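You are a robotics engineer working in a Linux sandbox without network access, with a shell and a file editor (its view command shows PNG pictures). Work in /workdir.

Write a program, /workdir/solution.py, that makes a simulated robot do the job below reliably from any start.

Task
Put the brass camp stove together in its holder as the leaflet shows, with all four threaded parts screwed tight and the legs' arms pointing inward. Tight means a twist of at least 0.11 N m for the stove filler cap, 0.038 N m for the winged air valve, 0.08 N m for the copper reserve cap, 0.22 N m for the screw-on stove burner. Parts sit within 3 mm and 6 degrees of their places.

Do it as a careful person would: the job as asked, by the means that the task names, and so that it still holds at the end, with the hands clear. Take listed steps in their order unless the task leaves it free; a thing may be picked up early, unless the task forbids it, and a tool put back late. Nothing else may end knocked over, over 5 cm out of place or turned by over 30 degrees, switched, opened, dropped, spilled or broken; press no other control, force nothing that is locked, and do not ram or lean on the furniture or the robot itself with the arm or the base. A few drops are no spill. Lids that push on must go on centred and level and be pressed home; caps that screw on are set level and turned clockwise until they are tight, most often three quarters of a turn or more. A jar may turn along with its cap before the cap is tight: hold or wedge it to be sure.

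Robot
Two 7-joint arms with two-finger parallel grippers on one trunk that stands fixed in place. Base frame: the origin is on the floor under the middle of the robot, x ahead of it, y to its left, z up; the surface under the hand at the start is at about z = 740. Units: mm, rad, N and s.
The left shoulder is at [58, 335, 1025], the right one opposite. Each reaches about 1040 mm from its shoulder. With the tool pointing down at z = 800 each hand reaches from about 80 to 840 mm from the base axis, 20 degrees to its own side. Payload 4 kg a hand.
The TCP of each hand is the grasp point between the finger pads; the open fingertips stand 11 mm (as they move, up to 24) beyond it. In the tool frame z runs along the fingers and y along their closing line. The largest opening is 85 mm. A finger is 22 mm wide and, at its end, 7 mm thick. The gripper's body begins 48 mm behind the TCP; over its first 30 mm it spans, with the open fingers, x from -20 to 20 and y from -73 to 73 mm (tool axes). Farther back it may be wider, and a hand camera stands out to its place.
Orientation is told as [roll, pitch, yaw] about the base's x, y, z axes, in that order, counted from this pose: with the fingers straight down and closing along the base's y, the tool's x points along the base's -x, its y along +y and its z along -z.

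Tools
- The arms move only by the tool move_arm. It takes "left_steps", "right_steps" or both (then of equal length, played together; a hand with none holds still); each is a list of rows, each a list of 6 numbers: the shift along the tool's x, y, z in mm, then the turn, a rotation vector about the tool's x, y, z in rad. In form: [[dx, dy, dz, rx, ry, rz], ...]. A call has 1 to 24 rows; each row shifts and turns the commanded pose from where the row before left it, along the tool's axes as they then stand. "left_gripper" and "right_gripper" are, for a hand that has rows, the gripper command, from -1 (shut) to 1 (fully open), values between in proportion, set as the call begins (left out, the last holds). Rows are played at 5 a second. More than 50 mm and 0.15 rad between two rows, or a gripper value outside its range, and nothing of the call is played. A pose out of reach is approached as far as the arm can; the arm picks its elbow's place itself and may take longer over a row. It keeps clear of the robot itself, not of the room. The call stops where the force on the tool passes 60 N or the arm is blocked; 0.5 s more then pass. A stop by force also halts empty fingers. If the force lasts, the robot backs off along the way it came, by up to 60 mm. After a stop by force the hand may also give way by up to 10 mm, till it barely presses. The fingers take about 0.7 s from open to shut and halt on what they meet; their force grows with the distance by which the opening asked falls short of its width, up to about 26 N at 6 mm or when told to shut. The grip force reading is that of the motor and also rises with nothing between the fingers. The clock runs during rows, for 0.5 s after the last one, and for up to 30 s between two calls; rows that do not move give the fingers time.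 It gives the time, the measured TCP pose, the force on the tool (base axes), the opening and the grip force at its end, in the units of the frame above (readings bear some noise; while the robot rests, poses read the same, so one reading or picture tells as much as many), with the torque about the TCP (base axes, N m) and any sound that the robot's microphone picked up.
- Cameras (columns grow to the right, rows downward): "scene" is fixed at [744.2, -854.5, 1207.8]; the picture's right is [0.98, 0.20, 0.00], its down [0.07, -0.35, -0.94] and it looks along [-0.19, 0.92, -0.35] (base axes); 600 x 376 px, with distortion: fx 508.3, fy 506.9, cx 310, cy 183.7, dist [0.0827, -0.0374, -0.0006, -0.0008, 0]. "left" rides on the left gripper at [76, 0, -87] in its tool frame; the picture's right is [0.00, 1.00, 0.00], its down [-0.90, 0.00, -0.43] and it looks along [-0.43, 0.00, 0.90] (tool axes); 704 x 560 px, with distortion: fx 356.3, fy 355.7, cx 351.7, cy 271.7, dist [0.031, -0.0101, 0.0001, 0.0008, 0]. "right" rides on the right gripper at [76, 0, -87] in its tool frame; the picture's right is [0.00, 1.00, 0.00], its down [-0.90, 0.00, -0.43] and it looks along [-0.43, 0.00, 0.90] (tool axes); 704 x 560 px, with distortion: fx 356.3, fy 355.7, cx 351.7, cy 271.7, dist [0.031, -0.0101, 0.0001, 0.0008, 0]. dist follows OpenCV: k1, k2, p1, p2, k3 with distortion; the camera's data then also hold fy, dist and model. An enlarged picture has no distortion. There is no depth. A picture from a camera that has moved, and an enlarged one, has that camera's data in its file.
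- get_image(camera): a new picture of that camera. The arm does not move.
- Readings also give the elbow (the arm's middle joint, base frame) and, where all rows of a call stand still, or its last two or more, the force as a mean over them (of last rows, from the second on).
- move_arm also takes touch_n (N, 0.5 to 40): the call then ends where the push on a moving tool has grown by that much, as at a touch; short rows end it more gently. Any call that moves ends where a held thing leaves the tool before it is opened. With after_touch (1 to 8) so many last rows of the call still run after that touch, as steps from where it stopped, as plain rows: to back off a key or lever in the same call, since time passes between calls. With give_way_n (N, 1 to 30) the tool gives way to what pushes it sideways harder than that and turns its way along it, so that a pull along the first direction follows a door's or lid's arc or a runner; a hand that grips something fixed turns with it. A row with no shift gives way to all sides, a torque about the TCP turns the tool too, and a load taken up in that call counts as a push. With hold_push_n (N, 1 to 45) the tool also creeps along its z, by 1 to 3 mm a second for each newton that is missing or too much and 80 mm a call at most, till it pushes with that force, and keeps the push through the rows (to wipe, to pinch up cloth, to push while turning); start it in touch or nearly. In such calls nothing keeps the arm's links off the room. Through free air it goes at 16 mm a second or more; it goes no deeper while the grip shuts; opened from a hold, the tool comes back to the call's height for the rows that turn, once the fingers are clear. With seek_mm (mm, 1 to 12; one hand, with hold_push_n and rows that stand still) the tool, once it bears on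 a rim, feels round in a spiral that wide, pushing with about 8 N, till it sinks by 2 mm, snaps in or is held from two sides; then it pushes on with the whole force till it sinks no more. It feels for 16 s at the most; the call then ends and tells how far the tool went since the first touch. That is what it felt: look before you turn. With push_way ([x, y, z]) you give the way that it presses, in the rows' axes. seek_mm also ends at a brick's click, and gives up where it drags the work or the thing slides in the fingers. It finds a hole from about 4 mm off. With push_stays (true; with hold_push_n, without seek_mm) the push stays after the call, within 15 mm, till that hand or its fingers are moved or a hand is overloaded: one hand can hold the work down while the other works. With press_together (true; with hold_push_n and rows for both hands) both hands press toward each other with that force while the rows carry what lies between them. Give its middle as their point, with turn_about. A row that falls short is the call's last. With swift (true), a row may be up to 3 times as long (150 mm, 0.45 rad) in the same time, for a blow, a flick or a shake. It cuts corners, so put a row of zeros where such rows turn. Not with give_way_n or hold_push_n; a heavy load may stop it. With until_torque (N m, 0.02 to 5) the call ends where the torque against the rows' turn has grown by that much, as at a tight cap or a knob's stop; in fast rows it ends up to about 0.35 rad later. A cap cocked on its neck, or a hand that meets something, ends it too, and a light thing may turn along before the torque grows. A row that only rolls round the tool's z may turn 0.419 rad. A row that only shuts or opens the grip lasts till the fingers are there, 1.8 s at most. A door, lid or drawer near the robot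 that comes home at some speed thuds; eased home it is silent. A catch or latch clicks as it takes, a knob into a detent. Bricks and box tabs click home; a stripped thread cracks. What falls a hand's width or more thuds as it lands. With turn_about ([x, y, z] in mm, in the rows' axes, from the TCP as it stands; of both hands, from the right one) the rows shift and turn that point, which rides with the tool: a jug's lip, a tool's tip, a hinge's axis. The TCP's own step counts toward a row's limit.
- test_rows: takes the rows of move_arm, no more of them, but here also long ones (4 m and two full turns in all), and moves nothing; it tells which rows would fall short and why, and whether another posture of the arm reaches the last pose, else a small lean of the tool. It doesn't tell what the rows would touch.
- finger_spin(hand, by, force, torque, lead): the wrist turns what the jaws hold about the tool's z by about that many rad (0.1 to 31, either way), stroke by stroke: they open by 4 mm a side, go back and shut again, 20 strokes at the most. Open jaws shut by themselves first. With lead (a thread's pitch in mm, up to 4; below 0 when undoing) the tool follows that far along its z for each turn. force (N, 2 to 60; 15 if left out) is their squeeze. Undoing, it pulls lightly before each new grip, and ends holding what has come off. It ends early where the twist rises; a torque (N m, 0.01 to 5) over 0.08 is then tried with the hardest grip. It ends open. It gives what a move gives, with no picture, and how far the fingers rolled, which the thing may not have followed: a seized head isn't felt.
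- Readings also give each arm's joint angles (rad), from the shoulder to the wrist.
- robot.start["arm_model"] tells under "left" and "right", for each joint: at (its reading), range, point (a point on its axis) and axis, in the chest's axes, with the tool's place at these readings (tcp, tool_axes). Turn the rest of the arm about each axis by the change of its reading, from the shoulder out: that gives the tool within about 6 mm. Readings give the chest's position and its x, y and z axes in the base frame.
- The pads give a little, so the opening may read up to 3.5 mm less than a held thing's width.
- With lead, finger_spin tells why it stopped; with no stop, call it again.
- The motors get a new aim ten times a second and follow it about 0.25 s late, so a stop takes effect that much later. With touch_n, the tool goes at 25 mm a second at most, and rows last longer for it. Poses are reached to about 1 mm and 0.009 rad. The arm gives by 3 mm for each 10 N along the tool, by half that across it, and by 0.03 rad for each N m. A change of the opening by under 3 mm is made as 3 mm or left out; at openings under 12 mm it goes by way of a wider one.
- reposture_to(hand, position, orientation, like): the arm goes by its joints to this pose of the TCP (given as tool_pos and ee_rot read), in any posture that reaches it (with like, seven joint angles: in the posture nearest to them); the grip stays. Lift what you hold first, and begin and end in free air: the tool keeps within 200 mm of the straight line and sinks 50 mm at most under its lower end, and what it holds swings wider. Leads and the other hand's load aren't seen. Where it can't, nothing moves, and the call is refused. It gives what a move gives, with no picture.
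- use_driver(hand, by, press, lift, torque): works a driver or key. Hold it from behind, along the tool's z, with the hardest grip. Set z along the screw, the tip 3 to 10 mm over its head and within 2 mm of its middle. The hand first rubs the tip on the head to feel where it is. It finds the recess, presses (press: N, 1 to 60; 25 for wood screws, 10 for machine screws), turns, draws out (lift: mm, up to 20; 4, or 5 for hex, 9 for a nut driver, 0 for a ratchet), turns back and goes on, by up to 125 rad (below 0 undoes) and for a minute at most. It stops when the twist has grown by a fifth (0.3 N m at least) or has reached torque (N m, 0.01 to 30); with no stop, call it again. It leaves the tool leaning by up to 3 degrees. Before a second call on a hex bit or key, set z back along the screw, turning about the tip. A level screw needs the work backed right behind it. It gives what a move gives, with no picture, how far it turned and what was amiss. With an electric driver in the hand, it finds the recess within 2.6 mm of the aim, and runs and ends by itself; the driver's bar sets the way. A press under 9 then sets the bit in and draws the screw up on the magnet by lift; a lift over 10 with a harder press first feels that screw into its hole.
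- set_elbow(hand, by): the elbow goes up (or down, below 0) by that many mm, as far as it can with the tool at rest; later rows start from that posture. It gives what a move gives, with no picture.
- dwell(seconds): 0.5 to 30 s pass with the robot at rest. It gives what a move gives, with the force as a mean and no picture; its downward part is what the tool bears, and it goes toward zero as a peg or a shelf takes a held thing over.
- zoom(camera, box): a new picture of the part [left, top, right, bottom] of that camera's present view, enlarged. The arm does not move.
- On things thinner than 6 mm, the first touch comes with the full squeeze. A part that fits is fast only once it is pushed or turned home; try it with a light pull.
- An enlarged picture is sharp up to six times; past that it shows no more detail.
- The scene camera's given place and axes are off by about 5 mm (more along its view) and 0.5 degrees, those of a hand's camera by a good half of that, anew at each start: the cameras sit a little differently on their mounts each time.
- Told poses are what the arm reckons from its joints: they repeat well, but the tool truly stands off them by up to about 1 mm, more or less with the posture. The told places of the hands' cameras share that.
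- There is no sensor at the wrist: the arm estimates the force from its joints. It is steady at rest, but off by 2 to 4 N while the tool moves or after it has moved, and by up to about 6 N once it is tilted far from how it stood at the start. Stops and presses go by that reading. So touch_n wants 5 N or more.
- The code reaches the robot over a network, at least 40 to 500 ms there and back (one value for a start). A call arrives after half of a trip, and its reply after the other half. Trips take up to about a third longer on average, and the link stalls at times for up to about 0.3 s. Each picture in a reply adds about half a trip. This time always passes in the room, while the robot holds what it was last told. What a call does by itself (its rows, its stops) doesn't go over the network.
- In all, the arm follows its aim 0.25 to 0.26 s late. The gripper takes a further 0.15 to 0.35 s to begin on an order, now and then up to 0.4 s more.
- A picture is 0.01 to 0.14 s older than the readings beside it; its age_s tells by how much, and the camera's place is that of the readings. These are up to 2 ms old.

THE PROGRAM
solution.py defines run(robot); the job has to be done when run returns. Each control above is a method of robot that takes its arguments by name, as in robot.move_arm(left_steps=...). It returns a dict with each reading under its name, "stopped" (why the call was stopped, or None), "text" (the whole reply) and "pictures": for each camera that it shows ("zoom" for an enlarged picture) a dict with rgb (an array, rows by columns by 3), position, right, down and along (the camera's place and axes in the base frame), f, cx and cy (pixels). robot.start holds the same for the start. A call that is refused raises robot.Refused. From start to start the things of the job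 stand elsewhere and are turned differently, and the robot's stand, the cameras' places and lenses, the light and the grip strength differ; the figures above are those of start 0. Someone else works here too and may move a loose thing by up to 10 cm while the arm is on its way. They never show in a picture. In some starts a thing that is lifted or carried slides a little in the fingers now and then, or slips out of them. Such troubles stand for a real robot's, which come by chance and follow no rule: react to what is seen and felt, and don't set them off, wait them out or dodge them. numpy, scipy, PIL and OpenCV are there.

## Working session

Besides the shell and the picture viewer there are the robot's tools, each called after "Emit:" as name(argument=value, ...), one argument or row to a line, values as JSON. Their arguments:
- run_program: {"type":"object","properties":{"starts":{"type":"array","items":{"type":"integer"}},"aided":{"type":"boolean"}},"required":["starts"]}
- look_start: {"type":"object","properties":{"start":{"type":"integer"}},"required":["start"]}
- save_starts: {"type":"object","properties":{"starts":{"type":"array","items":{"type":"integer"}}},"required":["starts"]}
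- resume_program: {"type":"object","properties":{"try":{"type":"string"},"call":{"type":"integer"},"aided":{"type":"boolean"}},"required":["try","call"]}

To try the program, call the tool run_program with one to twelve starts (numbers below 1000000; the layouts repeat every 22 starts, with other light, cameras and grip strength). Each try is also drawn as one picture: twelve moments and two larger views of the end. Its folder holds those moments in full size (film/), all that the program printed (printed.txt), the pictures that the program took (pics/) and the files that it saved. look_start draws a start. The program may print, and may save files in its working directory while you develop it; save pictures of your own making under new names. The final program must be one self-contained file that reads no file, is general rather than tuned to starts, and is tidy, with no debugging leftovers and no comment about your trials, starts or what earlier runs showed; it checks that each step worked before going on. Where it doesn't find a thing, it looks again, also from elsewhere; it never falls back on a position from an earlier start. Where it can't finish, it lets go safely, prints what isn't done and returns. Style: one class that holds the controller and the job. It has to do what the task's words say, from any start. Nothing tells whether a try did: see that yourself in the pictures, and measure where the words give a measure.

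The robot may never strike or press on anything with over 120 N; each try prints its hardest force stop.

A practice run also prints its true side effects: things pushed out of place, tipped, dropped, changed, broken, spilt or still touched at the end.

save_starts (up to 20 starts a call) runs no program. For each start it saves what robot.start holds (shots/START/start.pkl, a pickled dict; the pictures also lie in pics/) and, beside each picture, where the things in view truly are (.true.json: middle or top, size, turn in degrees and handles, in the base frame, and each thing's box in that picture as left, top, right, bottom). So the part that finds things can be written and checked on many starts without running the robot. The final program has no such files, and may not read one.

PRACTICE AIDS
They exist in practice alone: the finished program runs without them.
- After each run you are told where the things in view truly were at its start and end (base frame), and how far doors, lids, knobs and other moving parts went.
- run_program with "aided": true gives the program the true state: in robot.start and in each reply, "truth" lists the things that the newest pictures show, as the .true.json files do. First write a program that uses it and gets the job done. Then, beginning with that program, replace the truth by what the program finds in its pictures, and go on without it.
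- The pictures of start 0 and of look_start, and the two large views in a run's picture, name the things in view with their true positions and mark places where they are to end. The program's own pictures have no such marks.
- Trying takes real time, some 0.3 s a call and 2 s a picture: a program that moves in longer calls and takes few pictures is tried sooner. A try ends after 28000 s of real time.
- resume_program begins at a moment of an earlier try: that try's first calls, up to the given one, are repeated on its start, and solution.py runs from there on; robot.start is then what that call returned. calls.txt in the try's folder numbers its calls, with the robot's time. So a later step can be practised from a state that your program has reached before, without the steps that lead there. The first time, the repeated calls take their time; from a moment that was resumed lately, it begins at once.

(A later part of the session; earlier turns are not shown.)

```bash
cd /workdir; wc src/*.py dev/*.py; cat src/00_head.py src/10_geometry.py src/20_things.py
```

```text
   11    39   255 src/00_head.py
  182  1085  7817 src/10_geometry.py
   91   763  5826 src/20_things.py
  120   911  6118 src/30_arm.py
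  195  1221  9625 src/40_vision.py
   41   124  2233 dev/ba.py
   36    98  1937 dev/base0.py
   71   214  4270 dev/base1.py
   20    75  1094 dev/lib.py
   20    54  1187 dev/ortho.py
    9    23   365 dev/tile.py
   66   190  4692 dev/vis0.py
  862  4797 45419 total
"""Puts the brass camp stove together in the order of its leaflet."""

import itertools
from types import SimpleNamespace as Record

import cv2
import numpy as np
from scipy import ndimage
from scipy.spatial.transform import Rotation

X, Y, Z = np.eye(3)


# ---------------------------------------------------------------- poses (4 x 4 matrices, mm)

def unit(v):
    v = np.asarray(v, float)
    return v / np.maximum(np.linalg.norm(v, axis=-1, keepdims=True), 1e-9)


def frame(at=(0, 0, 0), axes=None):
    pose = np.eye(4)
    pose[:3, 3] = at
    if axes is not None:
        pose[:3, :3] = axes
    return pose


def turned(axis, degrees):
    return frame(axes=Rotation.from_rotvec(np.multiply(axis, np.radians(degrees))).as_matrix())


def shifted(pose, by):
    return frame(by) @ pose


def apply(pose, points):
    return np.asarray(points, float) @ pose[:3, :3].T + pose[:3, 3]


def angle(a, b):
    return float(np.degrees(np.arccos(np.clip(unit(a) @ unit(b), -1, 1))))


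def heading(v):
    return float(np.degrees(np.arctan2(v[1], v[0])))


def turn_between(a, b):
    """Rotation vector, in the axes of pose a, that turns it into pose b."""
    return Rotation.from_matrix(a[:3, :3].T @ b[:3, :3]).as_rotvec()


def gap_between(a, b):
    return float(np.linalg.norm(a[:3, 3] - b[:3, 3]))


# ---------------------------------------------------------------- shapes made of tubes and prisms

def tube(radius, z0, z1, bore=0.0, at=(0, 0), soft=(0, 0), pose=np.eye(4)):
    """Round solid along z; soft holds the fillets of its lower and upper rim."""
    return Record(pose=pose @ frame((*at, 0)), radius=radius, bore=bore, z=(z0, z1), soft=soft, corners=None)


def prism(corners, z0, z1, soft=0.0, pose=np.eye(4)):
    """Convex polygon, its corners anticlockwise, drawn out along z."""
    corners = np.array(corners, float)
    middle = corners.mean(0)
    corners = corners - middle
    run = np.roll(corners, -1, 0) - corners
    walls = unit(np.c_[run[:, 1], -run[:, 0]])
    return Record(pose=pose @ frame((*middle, 0)), radius=np.linalg.norm(corners, axis=1).max(), bore=0.0,
                  z=(z0, z1), soft=(soft, soft), corners=corners, walls=walls, reach=(walls * corners).sum(1))


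def box(x, y, z, soft=0.0, pose=np.eye(4)):
    (x0, x1), (y0, y1) = sorted(x), sorted(y)
    return prism([(x0, y0), (x1, y0), (x1, y1), (x0, y1)], *z, soft, pose)


def hexagon(flats, z0, z1, first=0.0):
    at = np.radians(first + 60 * np.arange(6))
    return prism(np.c_[np.cos(at), np.sin(at)] * flats / np.sqrt(3), z0, z1)


def placed(solids, pose):
    return [Record(**{**vars(s), "pose": pose @ s.pose}) for s in solids]


def distance(solids, points):
    """Distance from each point to the nearest solid, below zero inside one."""
    least = np.full(points.shape[:-1], 1e3)
    for s in solids:
        p = (points - s.pose[:3, 3]) @ s.pose[:3, :3]
        if s.corners is None:
            r = np.hypot(p[..., 0], p[..., 1])
            side = np.maximum(r - s.radius, s.bore - r) if s.bore else r - s.radius
        else:
            side = (p[..., :2] @ s.walls.T - s.reach).max(-1)
        end = np.maximum(s.z[0] - p[..., 2], p[..., 2] - s.z[1])
        least = np.minimum(least, np.where((side > 0) & (end > 0), np.hypot(side, end), np.maximum(side, end)))
    return least


def ray_span(s, p, d, radius):
    """Where the rays p + t d enter and leave the endless column over a solid's outline."""
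    if s.corners is None:
        a = (d[:, :2] ** 2).sum(1) + 1e-12
        b = (p[:, :2] * d[:, :2]).sum(1) / a
        root = b * b - ((p[:, :2] ** 2).sum(1) - radius ** 2) / a
        half = np.sqrt(np.maximum(root, 0))
        return np.where(root > 0, -b - half, 1e9), np.where(root > 0, -b + half, 1e9)
    rate = d[:, :2] @ s.walls.T + 1e-12
    t = (s.reach - p[:, :2] @ s.walls.T) / rate
    return np.where(rate < 0, t, -1e9).max(1), np.where(rate > 0, t, 1e9).min(1)


def hidden(solids, points, eye):
    """Tells for each point whether a solid lies between it and the eye."""
    out = np.zeros(len(points), bool)
    length = np.linalg.norm(eye - points, axis=1)
    rays = (eye - points) / length[:, None]
    for s in solids:
        p, d = (points - s.pose[:3, 3]) @ s.pose[:3, :3], rays @ s.pose[:3, :3]
        t0, t1 = ((z - p[:, 2]) / (d[:, 2] + 1e-12) for z in s.z)
        enter, leave = ray_span(s, p, d, s.radius)
        enter = np.maximum(np.maximum(enter, np.minimum(t0, t1)), 0)
        leave = np.minimum(np.minimum(leave, np.maximum(t0, t1)), length)
        hit = leave > enter
        if s.bore:
            into, out_of = ray_span(s, p, d, s.bore)
            hit &= (enter < into) | (leave > out_of)
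        out |= hit
    return out


def solid_edges(s, spacing):
    """Rows of point, normals of the two faces and fillet along the edges of one solid."""
    rows = []
    ends = list(zip(s.z, (-Z, Z), s.soft))
    if s.corners is None:
        for radius, way in ((s.radius, 1), (s.bore, -1)):
            if radius:
                at = np.linspace(0, 2 * np.pi, max(10, int(2 * np.pi * radius / spacing)), endpoint=False)
                for out in np.c_[np.cos(at), np.sin(at), 0 * at]:
                    rows += [(*(out * radius + z * Z), *(out * way), *up, soft * (way > 0)) for z, up, soft in ends]
    else:
        def spread(a, b):
            count = max(2, int(np.linalg.norm(np.subtract(b, a)) / spacing))
            return np.linspace(a, b, 2 * count + 1)[1::2]
        for i, (corner, wall) in enumerate(zip(s.corners, s.walls)):
            rows += [(*corner, z[0], *wall, 0, *s.walls[i - 1], 0, s.soft[0]) for z in spread(s.z[:1], s.z[1:])]
            for p in spread(corner, s.corners[(i + 1) % len(s.corners)]):
                rows += [(*p, z, *wall, 0, *up, soft) for z, up, soft in ends]
    rows = np.array(rows)
    axes = s.pose[:3, :3].T
    return np.c_[apply(s.pose, rows[:, :3]), rows[:, 3:6] @ axes, rows[:, 6:9] @ axes, rows[:, 9]]


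def shape(solids, spacing=2.0, plain=()):
    """A thing's solids with the edges that a camera can see; plain solids give no edges."""
    every = [*solids, *plain]
    edges = np.vstack([solid_edges(s, spacing) for s in solids])
    p, a, b = edges[:, :3], edges[:, 3:6], edges[:, 6:9]
    free = np.minimum(distance(every, p + .3 * a - .1 * b), distance(every, p + .3 * b - .1 * a)) > 0
    flanks = [(*apply(s.pose, z * Z), *s.pose[:3, 2], s.radius) for s in solids if s.corners is None
              for z in np.arange(s.z[0] + s.soft[0] + .6, s.z[1] - s.soft[1] - .3, spacing * .7)]
    return Record(solids=every, edges=edges[free], flanks=np.reshape(flanks, (-1, 7)), points=p, middle=p.mean(0))


def outline(thing, pose, eye):
    """Points on the edges that show from the eye, and the direction across each edge."""
    eye = (eye - pose[:3, 3]) @ pose[:3, :3]
    p, a, b, soft = np.split(thing.edges, [3, 6, 9], axis=1)
    sight = unit(eye - p)
    front_a, front_b = (a * sight).sum(1), (b * sight).sum(1)
    across = unit(np.cross(np.cross(a, b), sight))
    across *= np.sign((across * (a + b)).sum(1, keepdims=True) + 1e-9)
    border = front_a * front_b < 0
    keep = border | ((np.minimum(front_a, front_b) > .08) & (soft[:, 0] < .6))
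    clear = p + .25 * (a + b)
    p = np.where(border[:, None], p + soft * (across - a - b), p)
    found = [(p[keep], across[keep], clear[keep])]
    centre, axis, radius = np.split(thing.flanks, [3, 6], axis=1)
    away = eye - centre - ((eye - centre) * axis).sum(1, keepdims=True) * axis
    share = radius / np.maximum(np.linalg.norm(away, axis=1, keepdims=True), 1e-6)
    keep = (share[:, 0] < .8) & (np.abs((unit(eye - centre) * axis).sum(1)) < .985)
    for side in (1, -1):
        out = unit(away) * share + side * np.cross(axis, unit(away)) * np.sqrt(np.maximum(1 - share ** 2, 0))
        found.append(((centre + radius * out)[keep], out[keep], (centre + (radius + .25) * out)[keep]))
    p, across, clear = (np.vstack(column) for column in zip(*found))
    seen = ~hidden(thing.solids, clear, eye)
    return apply(pose, p[seen]), across[seen] @ pose[:3, :3].T


# ---------------------------------------------------------------- the stove kit

TABLE = 740.0
BODY_FOOT = TABLE + 9
SOCKETS = [turned(Z, at) @ frame((71, 0, 0)) for at in (90, 210, 330)]
FILLER_NECK, RESERVE_STUD = (0, -45), (-39, 22.5)
PUMP = turned(Z, 30) @ frame((0, 0, 45)) @ turned(Y, 90)
ANY_ROLL = range(0, 360, 15)

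BODY = shape(
    [tube(64.1, 10, 66, soft=(2, 8)), hexagon(16.5, 66, 78.2, 30), tube(5.9, 78.2, 94, soft=(0, 1.2)),
     tube(8.4, 66, 76.9, at=FILLER_NECK, soft=(0, 1.2)), tube(5.9, 66, 77.3, at=RESERVE_STUD, soft=(0, 1.2))]
    + [box(x, y, (0, 58.3), pose=socket) for socket in SOCKETS for x, y in (
        ((-6.5, 6.5), (3.85, 6.5)), ((-6.5, 6.5), (-6.5, -3.85)),
        ((3.85, 6.5), (-3.85, 3.85)), ((-6.5, -3.85), (-3.85, 3.85)))],
    plain=[tube(9, 62, 93, pose=PUMP)] + [box((-6, 15), (-15, 15), (0, 11), pose=socket) for socket in SOCKETS])
HOLDER = shape(
    [box(x, y, (-9, 10.5)) for x, y in (((-85.5, 96.6), (-78.7, -68.4)), ((-85.5, 96.6), (81.9, 92.2)),
                                        ((-85.5, -75.2), (-68.4, 81.9)), ((86.3, 96.6), (-68.4, 81.9)))],
    6, plain=[box((-76, 87), (-69, 82), (-9, 0))])
FRAME_BOARD = shape(
    [box((-80, 80), (-165, 165), (0, 12))] + [box((x - 16, x + 16), (-131, -99), (12, 32)) for x in (-50, 0, 50)],
    5, plain=[box((x - 4, x + 4), (30, 150), (12, 22)) for x in (-30, 30)])
BURNER_BOARD = shape([box((-75, 75), (-135, 135), (0, 12)), tube(5.7, 12, 23, at=(-33, 85))], 4)
LEAFLET_FACE = frame((0, -96, 0)) @ turned(X, -27)
LEAFLET = shape([box((-210, 210), (0, 1), (0, 299), pose=LEAFLET_FACE)], 12)


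def hold(width, band, at=(0, 0), rolls=(0,), cover=5):
    """A place for the pads: they close on a line along the part's axis, over the heights in band."""
    return Record(width=width, band=band, cover=cover,
                  frames=[frame((*at, sum(band) / 2)) @ turned(Z, roll) for roll in rolls])


def cap(radius, height, bore, soft, extra=()):
    return shape([tube(radius, 0, height - 2.5, bore), tube(radius, height - 2.5, height, soft=(0, soft)), *extra], 1.2)


def kind(name, thing, colour, holds, seats, mouth, rests, rolls=ANY_ROLL, looks=(0,), drop=0.0, thread=None):
    """One sort of part.

    seats: where it ends, in the body's frame; mouth: the height at which it first meets its seat;
    rests: the (tilt, roll) in which it can lie on a flat top; rolls: turns about its axis that leave it
    the same for the job; looks: turns about its axis that look different; drop: how far it may slide
    home by itself; thread: the twist to ask for, the pitch and the run-down after it is set on.
    """
    low, high = thing.points.min(0), thing.points.max(0)
    thing.middle = np.array([0, 0, (low[2] + high[2]) / 2])
    return Record(name=name, shape=thing, colour=colour, holds=holds, seats=seats, mouth=mouth, rests=rests,
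                  rolls=list(rolls), looks=looks, drop=drop, thread=thread,
                  size=np.linalg.norm(thing.points - thing.middle, axis=1).max())


def thread(twist, pitch, run):
    return Record(twist=twist, pitch=pitch, run=run)


CAP_RESTS = [(0, 0), (90, 0), (180, 0)]
FILLER = kind("filler cap", cap(12.7, 14, 8.8, 1.5, [tube(2.95, 14, 21.8, soft=(0, 1.2))]), "brass",
              [hold(25.4, (1, 13))], [frame((*FILLER_NECK, 68))], 77, [(0, 0), (90, 0), (141, 0)],
              thread=thread(.25, 1.2, 3.7))
RESERVE = kind("reserve cap", cap(11.3, 17.6, 6.3, 1.2), "copper",
               [hold(22.6, (1, 16.5))], [frame((*RESERVE_STUD, 68))], 77.3, CAP_RESTS,
               thread=thread(.18, 1.2, 3.7))
VALVE = kind("air valve", shape([tube(6.3, 0, 10.5, 3.3), box((-12.3, 12.3), (-2, 2), (10, 21), 1)], .9), "brass",
             [hold(24.6, (11, 20), rolls=(90,), cover=4)], [frame((*FILLER_NECK, 83))], 89.8, [(0, 0), (114, 90)],
             rolls=(0, 180), looks=(0, 45, 90, 135), thread=thread(.07, 1.0, 3))
CUP = kind("spirit cup", shape([tube(24, 0, 2.4, 6.7, soft=(1.5, 0)), tube(24, 2.4, 12, 22.5)], 1.6), "brass",
           [hold(48, (2.5, 12))], [frame((0, 0, 78.2))], 94, CAP_RESTS, drop=6)
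BURNER = kind("burner", shape([hexagon(17.7, 0, 14.2), tube(18.9, 30.6, 35, soft=(1, 0)), tube(18.9, 35, 46.1, 17),
                               tube(6, 35, 54, soft=(0, 1.6))], 1.5, plain=[tube(7, 14.2, 30.6)]), "brass",
              [hold(37.8, (31.5, 46), cover=7)], [frame((0, 0, 82))], 94, [(0, 0), (71, 0), (149, 0)],
              looks=(0, 30), thread=thread(.35, 1.2, 4))
INNER = kind("inner flame cap", cap(10, 18, 6.6, 1.5), "steel",
             [hold(20, (0, 16.5), cover=4)], [frame((0, 0, 119))], 136, CAP_RESTS, drop=9)
OUTER = kind("outer flame cap", cap(15, 24, 11, 1.5), "black",
             [hold(30, (0, 22.5))], [frame((0, 0, 117))], 137, CAP_RESTS, drop=6)
WINDSHIELD = kind("windshield", shape([tube(29, 0, 70, 27.5)], 2.5), "steel",
                  [hold(58, (30, 70), cover=10)], [frame((0, 0, 66))], 141, CAP_RESTS)
LEG = kind("leg", shape([box((-3.4, 3.4), (-3.4, 3.4), (0, 30), .5), tube(3.25, 30, 137, soft=(0, 2)),
                         box((0, 32.3), (-2.5, 2.5), (120.3, 126.3), 1)], 2), "steel",
           [hold(6.5, (100, 134), rolls=(0, 180), cover=15)],
           [socket @ frame((0, 0, 30)) @ turned(Z, 180) for socket in SOCKETS], 58.3, [(0, 0), (90, 90), (90, -90)],
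           rolls=(0,), looks=range(0, 360, 30))
RING = kind("pot ring", shape([tube(63.3, 0, 4, 37)] + [box((38.5, 62.1), (-2.5, 2.5), (4, 12.7), .5, turned(Z, at))
                                                        for at in range(0, 360, 60)], 3), "black",
            [hold(28, (0, 4), at=(0, 49.3), rolls=(0, 180), cover=3.5)], [frame((0, 0, 156.3))], 167, [(0, 0)],
            rolls=range(0, 360, 60), looks=(0, 15, 30, 45))
ORDER = [FILLER, RESERVE, VALVE, CUP, BURNER, INNER, OUTER, WINDSHIELD, LEG, LEG, LEG, RING]
```

```bash
cd /workdir; cat src/30_arm.py src/40_vision.py; cat dev/lib.py dev/base1.py
```

```text
# ---------------------------------------------------------------- the arms and hands

SIDES = {"left": 1, "right": -1}
UPPER_ARM, FOREARM, WRIST_TO_TCP = 420.8, 314.3, 309.5
POINTING_DOWN = frame(axes=np.diag([-1.0, 1, -1]))
CAMERA = frame((76, 0, -87), np.array([[0, -.9026, -.4305], [1, 0, 0], [0, -.4305, .9026]]))
FULL_OPENING = 85.3
ELBOW_SWING = .3
PAD_LENGTH = 37.5


def shoulder(hand):
    return np.array([60, 330 * SIDES[hand], 1024.7])


def attitude(yaw, pitch=0.0, at=(0, 0, 0)):
    return frame(at) @ turned(Z, yaw) @ turned(Y, pitch) @ POINTING_DOWN


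def fingertip(opening):
    """How far the fingertips stand beyond the TCP; the fingers swing on links."""
    return -32.6 + np.sqrt(57.15 ** 2 - (opening / 2 - 5.1) ** 2)


def zyz(axes):
    return (np.arctan2(axes[..., 1, 2], axes[..., 0, 2]), np.arccos(np.clip(axes[..., 2, 2], -1, 1)),
            np.arctan2(axes[..., 2, 1], -axes[..., 2, 0]))


def posture(hand, poses, swing=ELBOW_SWING):
    """The arm for a stack of tool poses, with its elbow up and swung outward."""
    side, root = SIDES[hand], shoulder(hand)
    wrist = poses[:, :3, 3] - WRIST_TO_TCP * poses[:, :3, 2]
    span = np.linalg.norm(wrist - root, axis=1, keepdims=True)
    out = unit(wrist - root)
    up = unit(Z - out * out[:, 2:])
    up = up * np.cos(swing) + np.cross(up, out) * side * np.sin(swing)
    bend = np.clip((UPPER_ARM ** 2 + span ** 2 - FOREARM ** 2) / (2 * UPPER_ARM * span), -1, 1)
    upper = bend * out + np.sqrt(1 - bend ** 2) * up
    elbow = root + UPPER_ARM * upper
    lower, hinge = unit(wrist - elbow), np.cross(up, out)
    forearm = np.stack([np.cross(hinge, lower), hinge, lower], -1)
    a1, a2, a3 = zyz(np.stack([np.cross(hinge, upper), hinge, upper], -1))
    a4 = np.arccos(np.clip((upper * lower).sum(1), -1, 1))
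    a5, a6, a7 = zyz(forearm.transpose(0, 2, 1) @ poses[:, :3, :3] * [-1, -1, 1])
    span = span[:, 0]
    slack = np.min([(731 - span) / 100, (span - 270) / 100, 2.9 - abs(a5), a6 - .2, 1.97 - a6, 2.92 - abs(a7),
                    (wrist[:, 0] + 60) / 100, (wrist[:, 1] * side + 330) / 100], axis=0)
    return Record(joints=np.c_[-side * a1, a2, side * a3, a4, side * a5, a6, side * a7], slack=slack,
                  wrist=wrist, elbow=elbow, forearm=forearm, wrist_angles=np.c_[a5, a6, a7])


def sweep(hand, start, goal, by_joints=False):
    """Tool poses from start to goal, near enough to each other to be rows of a move."""
    turn = turn_between(start, goal)
    count = max(1, int(np.ceil(max(gap_between(start, goal) / 22, np.linalg.norm(turn) / .065))))
    if by_joints:
        ends = posture(hand, np.array([start, goal]))
        count = max(count, int(np.abs(np.diff(ends.wrist_angles, axis=0)).sum() / .065))
    share = np.linspace(0, 1, count + 1)[:, None]
    poses = np.tile(np.eye(4), (count + 1, 1, 1))
    poses[:, :3, 3] = start[:3, 3] + share * (goal[:3, 3] - start[:3, 3])
    poses[:, :3, :3] = start[:3, :3] @ Rotation.from_rotvec(share * turn).as_matrix()
    if by_joints:
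        wrists = poses.copy()
        wrists[:, :3, :3] = 0
        wrists[:, :3, 3] = ends.wrist[0] + share * (ends.wrist[1] - ends.wrist[0])
        angles = ends.wrist_angles[0] + share * (ends.wrist_angles[1] - ends.wrist_angles[0])
        poses[:, :3, :3] = posture(hand, wrists).forearm @ Rotation.from_euler("ZYZ", angles).as_matrix() * [-1, -1, 1]
    return poses


def hand_solids(opening):
    """What of the hand its own camera sees, in the tool frame."""
    half, tip = opening / 2, fingertip(opening)
    solids = [box((-16, 16), (-40, 40), (-100, -51))]
    for side in (1, -1):
        links = [(half + 1, tip - 37), (6, -81), (62, -90), (half + 33, tip - 46), (half + 14, tip - 37)]
        solids += [box((-11.4, 11.4), (side * (half + .3), side * (half + 7.5)), (tip - PAD_LENGTH, tip + .6)),
                   box((-8, 8), (side * (half + 6), side * (half + 14)), (tip - PAD_LENGTH, tip - 5)),
                   prism(links, -20, 20, pose=frame(axes=np.c_[side * Y, Z, side * X]))]
    return solids


def hand_balls(opening):
    """Rows of centre and radius that fill the hand and wrist, in the tool frame."""
    half, tip = opening / 2, fingertip(opening)

    def grid(xs, ys, zs, radius):
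        return [(x, y, z, radius) for x in xs for y in ys for z in zs]

    balls = grid([0], [0], range(-135, -330, -30), 50) + grid([0], (-20, 0, 20), (-75, -100), 25)
    balls += grid((55, 82), [0], [-102], 25) + grid([-42], (-10, 10), (-92, -110), 22)
    balls += grid([60], (-34, -12, 12, 34), [-153], 27)
    for side in (1, -1):
        balls += grid(np.linspace(-11, 11, 5), side * (half + np.array([0, 7])), tip - np.array([0, 4, 9, 15]), 0)
        balls += grid((-7.5, 0, 7.5), [side * (half + 3.5)], tip - np.arange(19, 38, 5), 3.5)
        balls += grid((-4, 4), [side * (half + 9.5)], tip - np.arange(10, 38, 6), 4)
        for a, b in (((half + 9, tip - 45), (13, -81)), ((half + 25, tip - 50), (60, -82))):
            balls += [(x, side * y, z, 10) for x in (-11, 0, 11) for y, z in np.linspace(a, b, 5)]
    return np.array(balls)


def clearance(hand, poses, balls, solids, limit=25.0):
    """For each tool pose, the least room between the arm with its balls and the table or the solids."""
    arm = posture(hand, poses)
    forearm = arm.wrist[:, None] + np.linspace(.12, 1, 8)[:, None] * (arm.elbow - arm.wrist)[:, None]
    centres = np.concatenate([balls[:, :3] @ poses[:, :3, :3].transpose(0, 2, 1) + poses[:, None, :3, 3], forearm], 1)
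    radii = np.r_[balls[:, 3], np.linspace(60, 95, 8)]
    room = np.minimum(centres[..., 2] - radii - TABLE, limit)
    low, high = centres.min(0) - radii[:, None] - limit, centres.max(0) + radii[:, None] + limit
    for s in solids:
        middle = apply(s.pose, Z * sum(s.z) / 2)
        extent = np.abs(s.pose[:3, 2]) * (s.z[1] - s.z[0]) / 2 + s.radius * np.linalg.norm(s.pose[:3, :2], axis=1)
        near = ((low < middle + extent) & (high > middle - extent)).all(1)
        if near.any():
            room[:, near] = np.minimum(room[:, near], distance([s], centres[:, near]) - radii[near])
    return room.min(1)


# ---------------------------------------------------------------- finding shapes in pictures

def make_view(picture, hand=None, opening=FULL_OPENING):
    u, _, v = np.linalg.svd(np.c_[picture["right"], picture["down"], picture["along"]])
    told = frame(picture["position"], u @ v)
    levels = [cv2.GaussianBlur(np.log(picture["rgb"].astype(np.float32) + 20), (0, 0), .6)]
    for _ in range(4):
        levels.append(cv2.pyrDown(levels[-1]))
    tool = told @ np.linalg.inv(CAMERA)
    return Record(hand=hand, told=told, pose=told, tool=tool, levels=levels, maps={}, white=np.zeros(3),
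                  screen=placed(hand_solids(opening), tool) if hand else [],
                  f=np.array([picture["f"], picture.get("fy", picture["f"])]),
                  centre=np.array([picture["cx"], picture["cy"]]), bend=picture.get("dist", (0, 0))[:2],
                  size=np.array(picture["rgb"].shape[1::-1]))


def project(view, points):
    p = (points - view.pose[:3, 3]) @ view.pose[:3, :3]
    flat = p[..., :2] / np.maximum(p[..., 2:], 1)
    r2 = np.minimum((flat * flat).sum(-1, keepdims=True), 2)
    return flat * (1 + view.bend[0] * r2 + view.bend[1] * r2 * r2) * view.f + view.centre


def shows(view, points, others=()):
    """Tells for each point whether it lies in the picture with nothing before it."""
    uv = project(view, points)
    seen = ((uv > 3) & (uv < view.size - 4)).all(1)
    if seen.any():
        seen[seen] = ~hidden([*view.screen, *others], points[seen], view.pose[:3, 3])
    return seen


def pixel_size(view, point):
    return max((point - view.pose[:3, 3]) @ view.pose[:3, 2], 50) / view.f[0]


def level_for(view, point, millimetres):
    return int(np.clip(np.log2(millimetres / pixel_size(view, point)) + .3, 0, 4))


def sample(image, uv):
    grid = uv.reshape(-1, uv.shape[-2], 2).astype(np.float32)
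    values = cv2.remap(image, grid, None, cv2.INTER_LINEAR, borderMode=cv2.BORDER_REPLICATE)
    return values.reshape(*uv.shape[:-1], -1)


def in_the_way(view, point, size, solids):
    """Those solids that stand near the line of sight to a thing of this size."""
    line = point + np.linspace(0, 1, 16)[:, None] * unit(view.pose[:3, 3] - point) * 240
    return [s for s in solids if distance([s], line).min() < size + 10]


def visible_outline(thing, pose, view, others):
    points, across = outline(thing, pose, view.pose[:3, 3])
    seen = shows(view, points + unit(view.pose[:3, 3] - points) * 2.5, others) if len(points) else []
    return points[seen], across[seen]


def edges_near(view, points, across, step):
    """Offsets and strengths of the picture's edges on short lines across the given edge points."""
    middle = points.mean(0)
    step = max(step, .75 * pixel_size(view, middle))
    level = level_for(view, middle, step)
    along = np.cross(unit(view.pose[:3, 3] - points), across)
    k = np.arange(-9, 10)
    uv = project(view, points)
    du, dv = (project(view, points + way * step) - uv for way in (across, along))
    grid = uv[:, None, None] + k[:, None, None] * du[:, None, None] + np.arange(-2, 3)[:, None] * dv[:, None, None]
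    values = sample(view.levels[level], grid.reshape(len(points), -1, 2) / 2 ** level)
    values = values.reshape(len(points), len(k), 5, 3).mean(2)
    slope = np.linalg.norm(values[:, 2:] - values[:, :-2], axis=-1)
    a, b, c = slope[:, 1:-3], slope[:, 2:-2], slope[:, 3:-1]
    rise = np.maximum(b - np.minimum(slope[:, :-4], slope[:, 4:]), 0) * ((b >= a) & (b > c))
    offsets = (k[3:-3] + np.clip(.5 * (a - c) / np.minimum(a - 2 * b + c, -1e-6), -.5, .5)) * step
    return offsets, rise ** 2 / (rise ** 2 + .06 ** 2), step


def fit(thing, pose, views, freedom, steps, others=(), axes=np.eye(3)):
    """Moves a shape until its edges lie on those in the pictures.

    freedom is how far it may be off: three shifts (mm) and three turns (degrees), in the given axes.
    The result tells the share of its edges that were found, and their surplus over those that were not.
    """
    stiff = (np.array(freedom, float) * np.repeat([1, np.pi / 180], 3) + 1e-5) ** -2
    size = np.linalg.norm(thing.points - thing.middle, axis=1).max()
    blocks = [in_the_way(view, apply(pose, thing.middle), size, others) for view in views]
    moved = np.zeros(6)
    for step in steps:
        middle = apply(pose, thing.middle)
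        rows = []
        for view, block in zip(views, blocks):
            points, across = visible_outline(thing, pose, view, block)
            if len(points) > 5:
                offsets, strengths, used = edges_near(view, points, across, step)
                rows.append(np.c_[across @ axes, np.cross(points - middle, across) @ axes,
                                  np.full(len(points), used), offsets, strengths])
        if not rows:
            return Record(pose=pose, share=0.0, surplus=0.0, count=0)
        rates, used, offsets, strengths = np.split(np.vstack(rows), [6, 7, 20], axis=1)
        change = np.zeros(6)
        for width in (2.4, 1.8, 1.4, 1.1, 1.0):
            pull = strengths * np.exp(-.5 * ((offsets - (rates @ change)[:, None]) / (width * used)) ** 2)
            total = pull.sum(1)
            weight = total / (total + .15) / (4 * used[:, 0] ** 2)
            aim = (pull * offsets).sum(1) / (total + 1e-9)
            change = np.linalg.solve(rates.T @ (rates * weight[:, None]) + np.diag(stiff),
                                     rates.T @ (weight * aim) - stiff * moved)
        moved += change
        turn = Rotation.from_rotvec(axes @ change[3:]).as_matrix()
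        pose = frame(middle + axes @ change[:3], turn) @ frame(-middle) @ pose
    found = pull.max(1)
    return Record(pose=pose, share=float(found.mean()), surplus=float((found - .4).sum()), count=len(found))


def edge_maps(view, level):
    """For eight directions, how much each pixel looks like an edge across that direction."""
    if level not in view.maps:
        gx, gy = (cv2.Sobel(view.levels[level], -1, *order) / 4 for order in ((1, 0), (0, 1)))
        xx, xy, yy = (gx * gx).sum(2), (gx * gy).sum(2), (gy * gy).sum(2)
        power = xx + yy + 1e-9
        maps = [((xx * c * c + 2 * xy * c * s + yy * s * s) / power) ** 4 * power / (power + .12 ** 2)
                for c, s in ((np.cos(at), np.sin(at)) for at in np.arange(8) * np.pi / 8)]
        view.maps[level] = np.pad(255 * np.array(maps), ((0, 0), (1, 1), (1, 1)), constant_values=50).astype(np.uint8)
    return view.maps[level]


def search(thing, poses, shifts, views, grain, others=(), keep=4):
    """Tries each pose with each shift and gives the best few; grain is the spacing of the shifts."""
    middle = apply(poses[0], thing.middle) + shifts.mean(0)
    size = np.linalg.norm(thing.points - thing.middle, axis=1).max()
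    blocks = [in_the_way(view, middle, size, others) for view in views]
    ranked = []
    for pose in poses:
        total, weight = np.zeros(len(shifts)), .3
        for view, block in zip(views, blocks):
            points, across = outline(thing, pose, view.pose[:3, 3])
            every = max(1, len(points) // 70)
            points, across = points[::every], across[::every]
            seen = shows(view, points + unit(view.pose[:3, 3] - points) * (2.5 + 2 * grain), block)
            if seen.sum() < 6:
                continue
            points, across = points[seen], across[seen]
            level = level_for(view, middle, grain * .7)
            maps = edge_maps(view, level)
            way = project(view, points + across) - project(view, points)
            bins = np.round(np.arctan2(way[:, 1], way[:, 0]) * 8 / np.pi).astype(int) % 8
            uv = np.clip(project(view, points + shifts[:, None]) / 2 ** level + 1.5, 0,
                         np.array(maps.shape[:0:-1]) - 1).astype(int)
            total += maps[bins, uv[..., 1], uv[..., 0]].sum(1) / 255 / len(seen)
            weight += seen.mean()
        ranked.append((total.max() / weight, shifted(pose, shifts[total.argmax()])))
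    ranked.sort(key=lambda entry: -entry[0])
    return [Record(pose=pose, share=share) for share, pose in ranked[:keep]]


def lattice(xs, ys, zs=(0,)):
    return np.array(list(itertools.product(xs, ys, zs)), float)


def spread(reach, step):
    return np.arange(-round(reach / step), round(reach / step) + 1) * step


def colours(view, points, millimetres):
    """Log colours at the points, with the camera's cast taken out."""
    level = level_for(view, points.mean(0), millimetres)
    uv = project(view, points) / 2 ** level
    rows = np.resize(uv, (-(-len(uv) // 500), 500, 2))
    return sample(view.levels[level], rows).reshape(-1, 3)[:len(uv)] - view.white


def white_of(view):
    """The cast of a picture, taken from its greyer half."""
    pixels = view.levels[2].reshape(-1, 3)
    pixels = pixels[(pixels.mean(1) > 4.3) & (pixels.max(1) < 5.5)]
    tint = pixels - pixels.mean(1, keepdims=True)
    strength = np.linalg.norm(tint, axis=1)
    return np.median(tint[strength <= np.percentile(strength, 50)], axis=0)


def likeness(colour, logs):
    """How well log colours suit a material, from 0 to 1."""
    def above(value, limit, soft):
        return 1 / (1 + np.exp(np.clip((limit - value) / soft, -30, 30)))

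    red, yellow, light = logs[:, 0] - logs[:, 1], logs[:, 1] - logs[:, 2], logs.mean(1)
    if colour == "brass":
        return above(yellow, .45, .04) * above(yellow - 1.5 * red, .1, .04)
    if colour == "copper":
        return above(red, .42, .04)
    if colour == "black":
        return above(-light, -4.35, .08) * above(-red - yellow, -.35, .05)
    return above(-red - yellow, -.6, .08) * above(light, 3.9, .1)
import glob,pickle,json,sys,time
for _f in sorted(glob.glob('/workdir/src/[0-8]*.py')): exec(compile(open(_f).read(),_f,'exec'))
np.set_printoptions(precision=2,suppress=True,linewidth=170)
def load(f): return pickle.load(open(f,'rb'))
def rgb_of(view): return (255*np.clip((np.exp(view.levels[0])-20)/255,0,1)**.7).astype(np.uint8)
def draw(view,P,col=(0,255,255),im=None):
    if im is None: im=rgb_of(view).copy()
    for u,v in project(view,P):
        if abs(u)<3000 and abs(v)<3000: cv2.circle(im,(int(u*16),int(v*16)),12,col,-1,cv2.LINE_AA,4)
    return im
def save(f,im): cv2.imwrite(f,im[...,::-1])
def tile(ims,cols,w):
    h=int(w*.8); ims=[cv2.resize(i,(w,h),interpolation=cv2.INTER_AREA) for i in ims]; ims+=[0*ims[0]]*(-len(ims)%cols)
    return np.vstack([np.hstack(ims[i:i+cols]) for i in range(0,len(ims),cols)])
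def truths(s):
    T=[]
    for c in ['scene','left','right']:
        for t in json.load(open(f'/workdir/shots/{s}/pics/000_{c}.true.json'))['things']:
            if not any(t['name']==u['name'] and t['centre']==u['centre'] for u in T): T.append(t)
    return T
import numpy as np, pickle, time
from PIL import Image
from scipy.spatial.transform import Rotation as Rot
np.set_printoptions(precision=2,suppress=True,linewidth=160)
R0=np.diag([-1.,1,-1]); UP=np.array([0,0,1.])
CAM=np.array([76.,0,-87]); CAMR=np.array([[0,-.9026,-.4305],[1,0,0],[0,-.4305,.9026]])
SIDE={'left':1,'right':-1}
def unit(v): v=np.array(v,float); return v/np.linalg.norm(v,axis=-1,keepdims=True)
def rz(a): return Rot.from_rotvec([0,0,a]).as_matrix()
def ry(a): return Rot.from_rotvec([0,a,0]).as_matrix()
def att(yaw,pitch=0): return rz(np.radians(yaw))@ry(np.radians(pitch))@R0
def ik(h,p,R,sw=.35):
    s=SIDE[h]; S=np.array([60,330*s,1024.7]); W=p-309.5*R[:,2]; d=np.linalg.norm(W-S); a,b=420.8,314.3
    if d>733 or d<260: return None
    n=(W-S)/d; e0=unit(UP-n*n[2]); e=e0*np.cos(sw)+np.cross(e0,n)*s*np.sin(sw)
    c=(a*a+d*d-b*b)/(2*a*d); u=c*n+np.sqrt(1-c*c)*e; f=(W-S-a*u)/b; y=np.cross(e,n)
    a1,q2,a3=Rot.from_matrix(np.c_[np.cross(y,u),y,u]).as_euler('ZYZ')
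    a5,q6,a7=Rot.from_matrix(np.c_[np.cross(y,f),y,f].T@R@np.diag([-1,-1,1])).as_euler('ZYZ')
    return np.array([-s*a1,q2,s*a3,np.arccos(u@f),s*a5,q6,s*a7])
class B:
    def __init__(s,robot): s.r=robot; s.last=robot.start; s.pics={}
    def pose(s,h):
        return np.array(s.last[h+'_tool_pos']), Rot.from_euler('xyz',s.last[h+'_ee_rot']).as_matrix()@R0
    def swivel(s,h):
        p,R=s.pose(h); S=np.array([60,330*SIDE[h],1024.7]); n=unit(p-309.5*R[:,2]-S); e0=unit(UP-n*n[2]); E=np.array(s.last[h+'_elbow'])-S
        return np.arctan2(E@np.cross(e0,n)*SIDE[h],E@e0)
    def rows(s,h,p,R,step=45):
        p0,Ra=s.pose(h); p=np.array(p,float)
        rv=Rot.from_matrix(Ra.T@R).as_rotvec()
        n=int(max(1,np.ceil(np.linalg.norm(p-p0)/step),np.ceil(np.linalg.norm(rv)/.14)))
        rows=[];Rc=Ra
        for i in range(n):
            rows.append([*(Rc.T@(p-p0)/n),*(rv/n)]); Rc=Rc@Rot.from_rotvec(rv/n).as_matrix()
        return [[float(x) for x in r] for r in rows]
    def rep(s,tag,h,p,R):
        q,Q=s.pose(h)
        print(tag,h[0],'t',s.last['t'],np.round(p),'err',np.round(q-p,1),np.round(Rot.from_matrix(R.T@Q).as_rotvec()*57.3,1),'sw',round(s.swivel(h),2),'q',np.array(s.last[h+'_joint angles']),s.last['stopped'] or '')
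    def go(s,h,p,R,step=45,**kw):
        rows=s.rows(h,p,R,step)
        for i in range(0,len(rows),24):
            s.last=s.r.move_arm(**{h+'_steps':rows[i:i+24]},**kw)
        s.rep('go',h,p,R)
    def jump(s,h,p,R,sw=.35):
        p=np.array(p,float); q=ik(h,p,R,sw)
        if q is None: print('no ik',p); return False
        try: s.last=s.r.reposture_to(hand=h,position=p.tolist(),orientation=Rot.from_matrix(R@R0).as_euler('xyz').tolist(),like=q.tolist())
        except s.r.Refused as e: print('refused',e,q); return False
        s.rep('jump',h,p,R); return True
    def aim(s,target,R,dist):
        return np.array(target)-R@CAMR[:,2]*dist-R@CAM
    def shot(s,h,name,target=None,half=None):
        if target is None: p=s.r.get_image(camera=h)['pictures'][h]
        else:
            q,R=s.pose(h); c=CAMR.T@(R.T@(np.array(target)-q)-CAM)
            u=351.7+356.3*c[0]/c[2]; v=271.7+356.3*c[1]/c[2]; w=356.3*half/c[2]
            p=s.r.zoom(camera=h,box=[int(max(0,u-w*1.257)),int(max(0,v-w)),int(min(704,u+w*1.257)),int(min(560,v+w))])['pictures']['zoom']
        p=dict(p,hand=h,tool=s.pose(h))
        Image.fromarray(p['rgb']).save(name+'.png'); pickle.dump(p,open(name+'.pkl','wb'))
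        return p
    def show(s,h,tag=''):
        L=s.last
        extra=[l for l in L['text'].split('\n') if not l.startswith(('left','right','t:','chest'))]
        print(tag,'t',L['t'],L[h+'_tool_pos'],'rot',np.degrees(L[h+'_ee_rot']).round(1),'F',L[h+'_wrist_force'],'M',L[h+'_moment'],'gap',L[h+'_finger_gap'],L[h+'_grasp_force'],' | '.join(extra))
    def mv(s,h,rows,tag='',**kw):
        s.last=s.r.move_arm(**{h+'_steps':[[float(x) for x in r] for r in rows]},**kw); s.show(h,tag)
    def grip(s,h,w,tag='grip'):
        s.mv(h,[[0]*6],tag,**{h+'_gripper':float(np.clip(w/42.65-1,-1,1))})
def tip(g): return -32.3+57.15*np.sqrt(1-((g/2-5.1)/57.15)**2)
def truth(robot,name,h='right'):
    r=robot.zoom(camera=h,box=[250,250,450,450])
    return [(t['centre'],t['yaw'],t['tilt']) for t in r['truth'] if t['name']==name]
```

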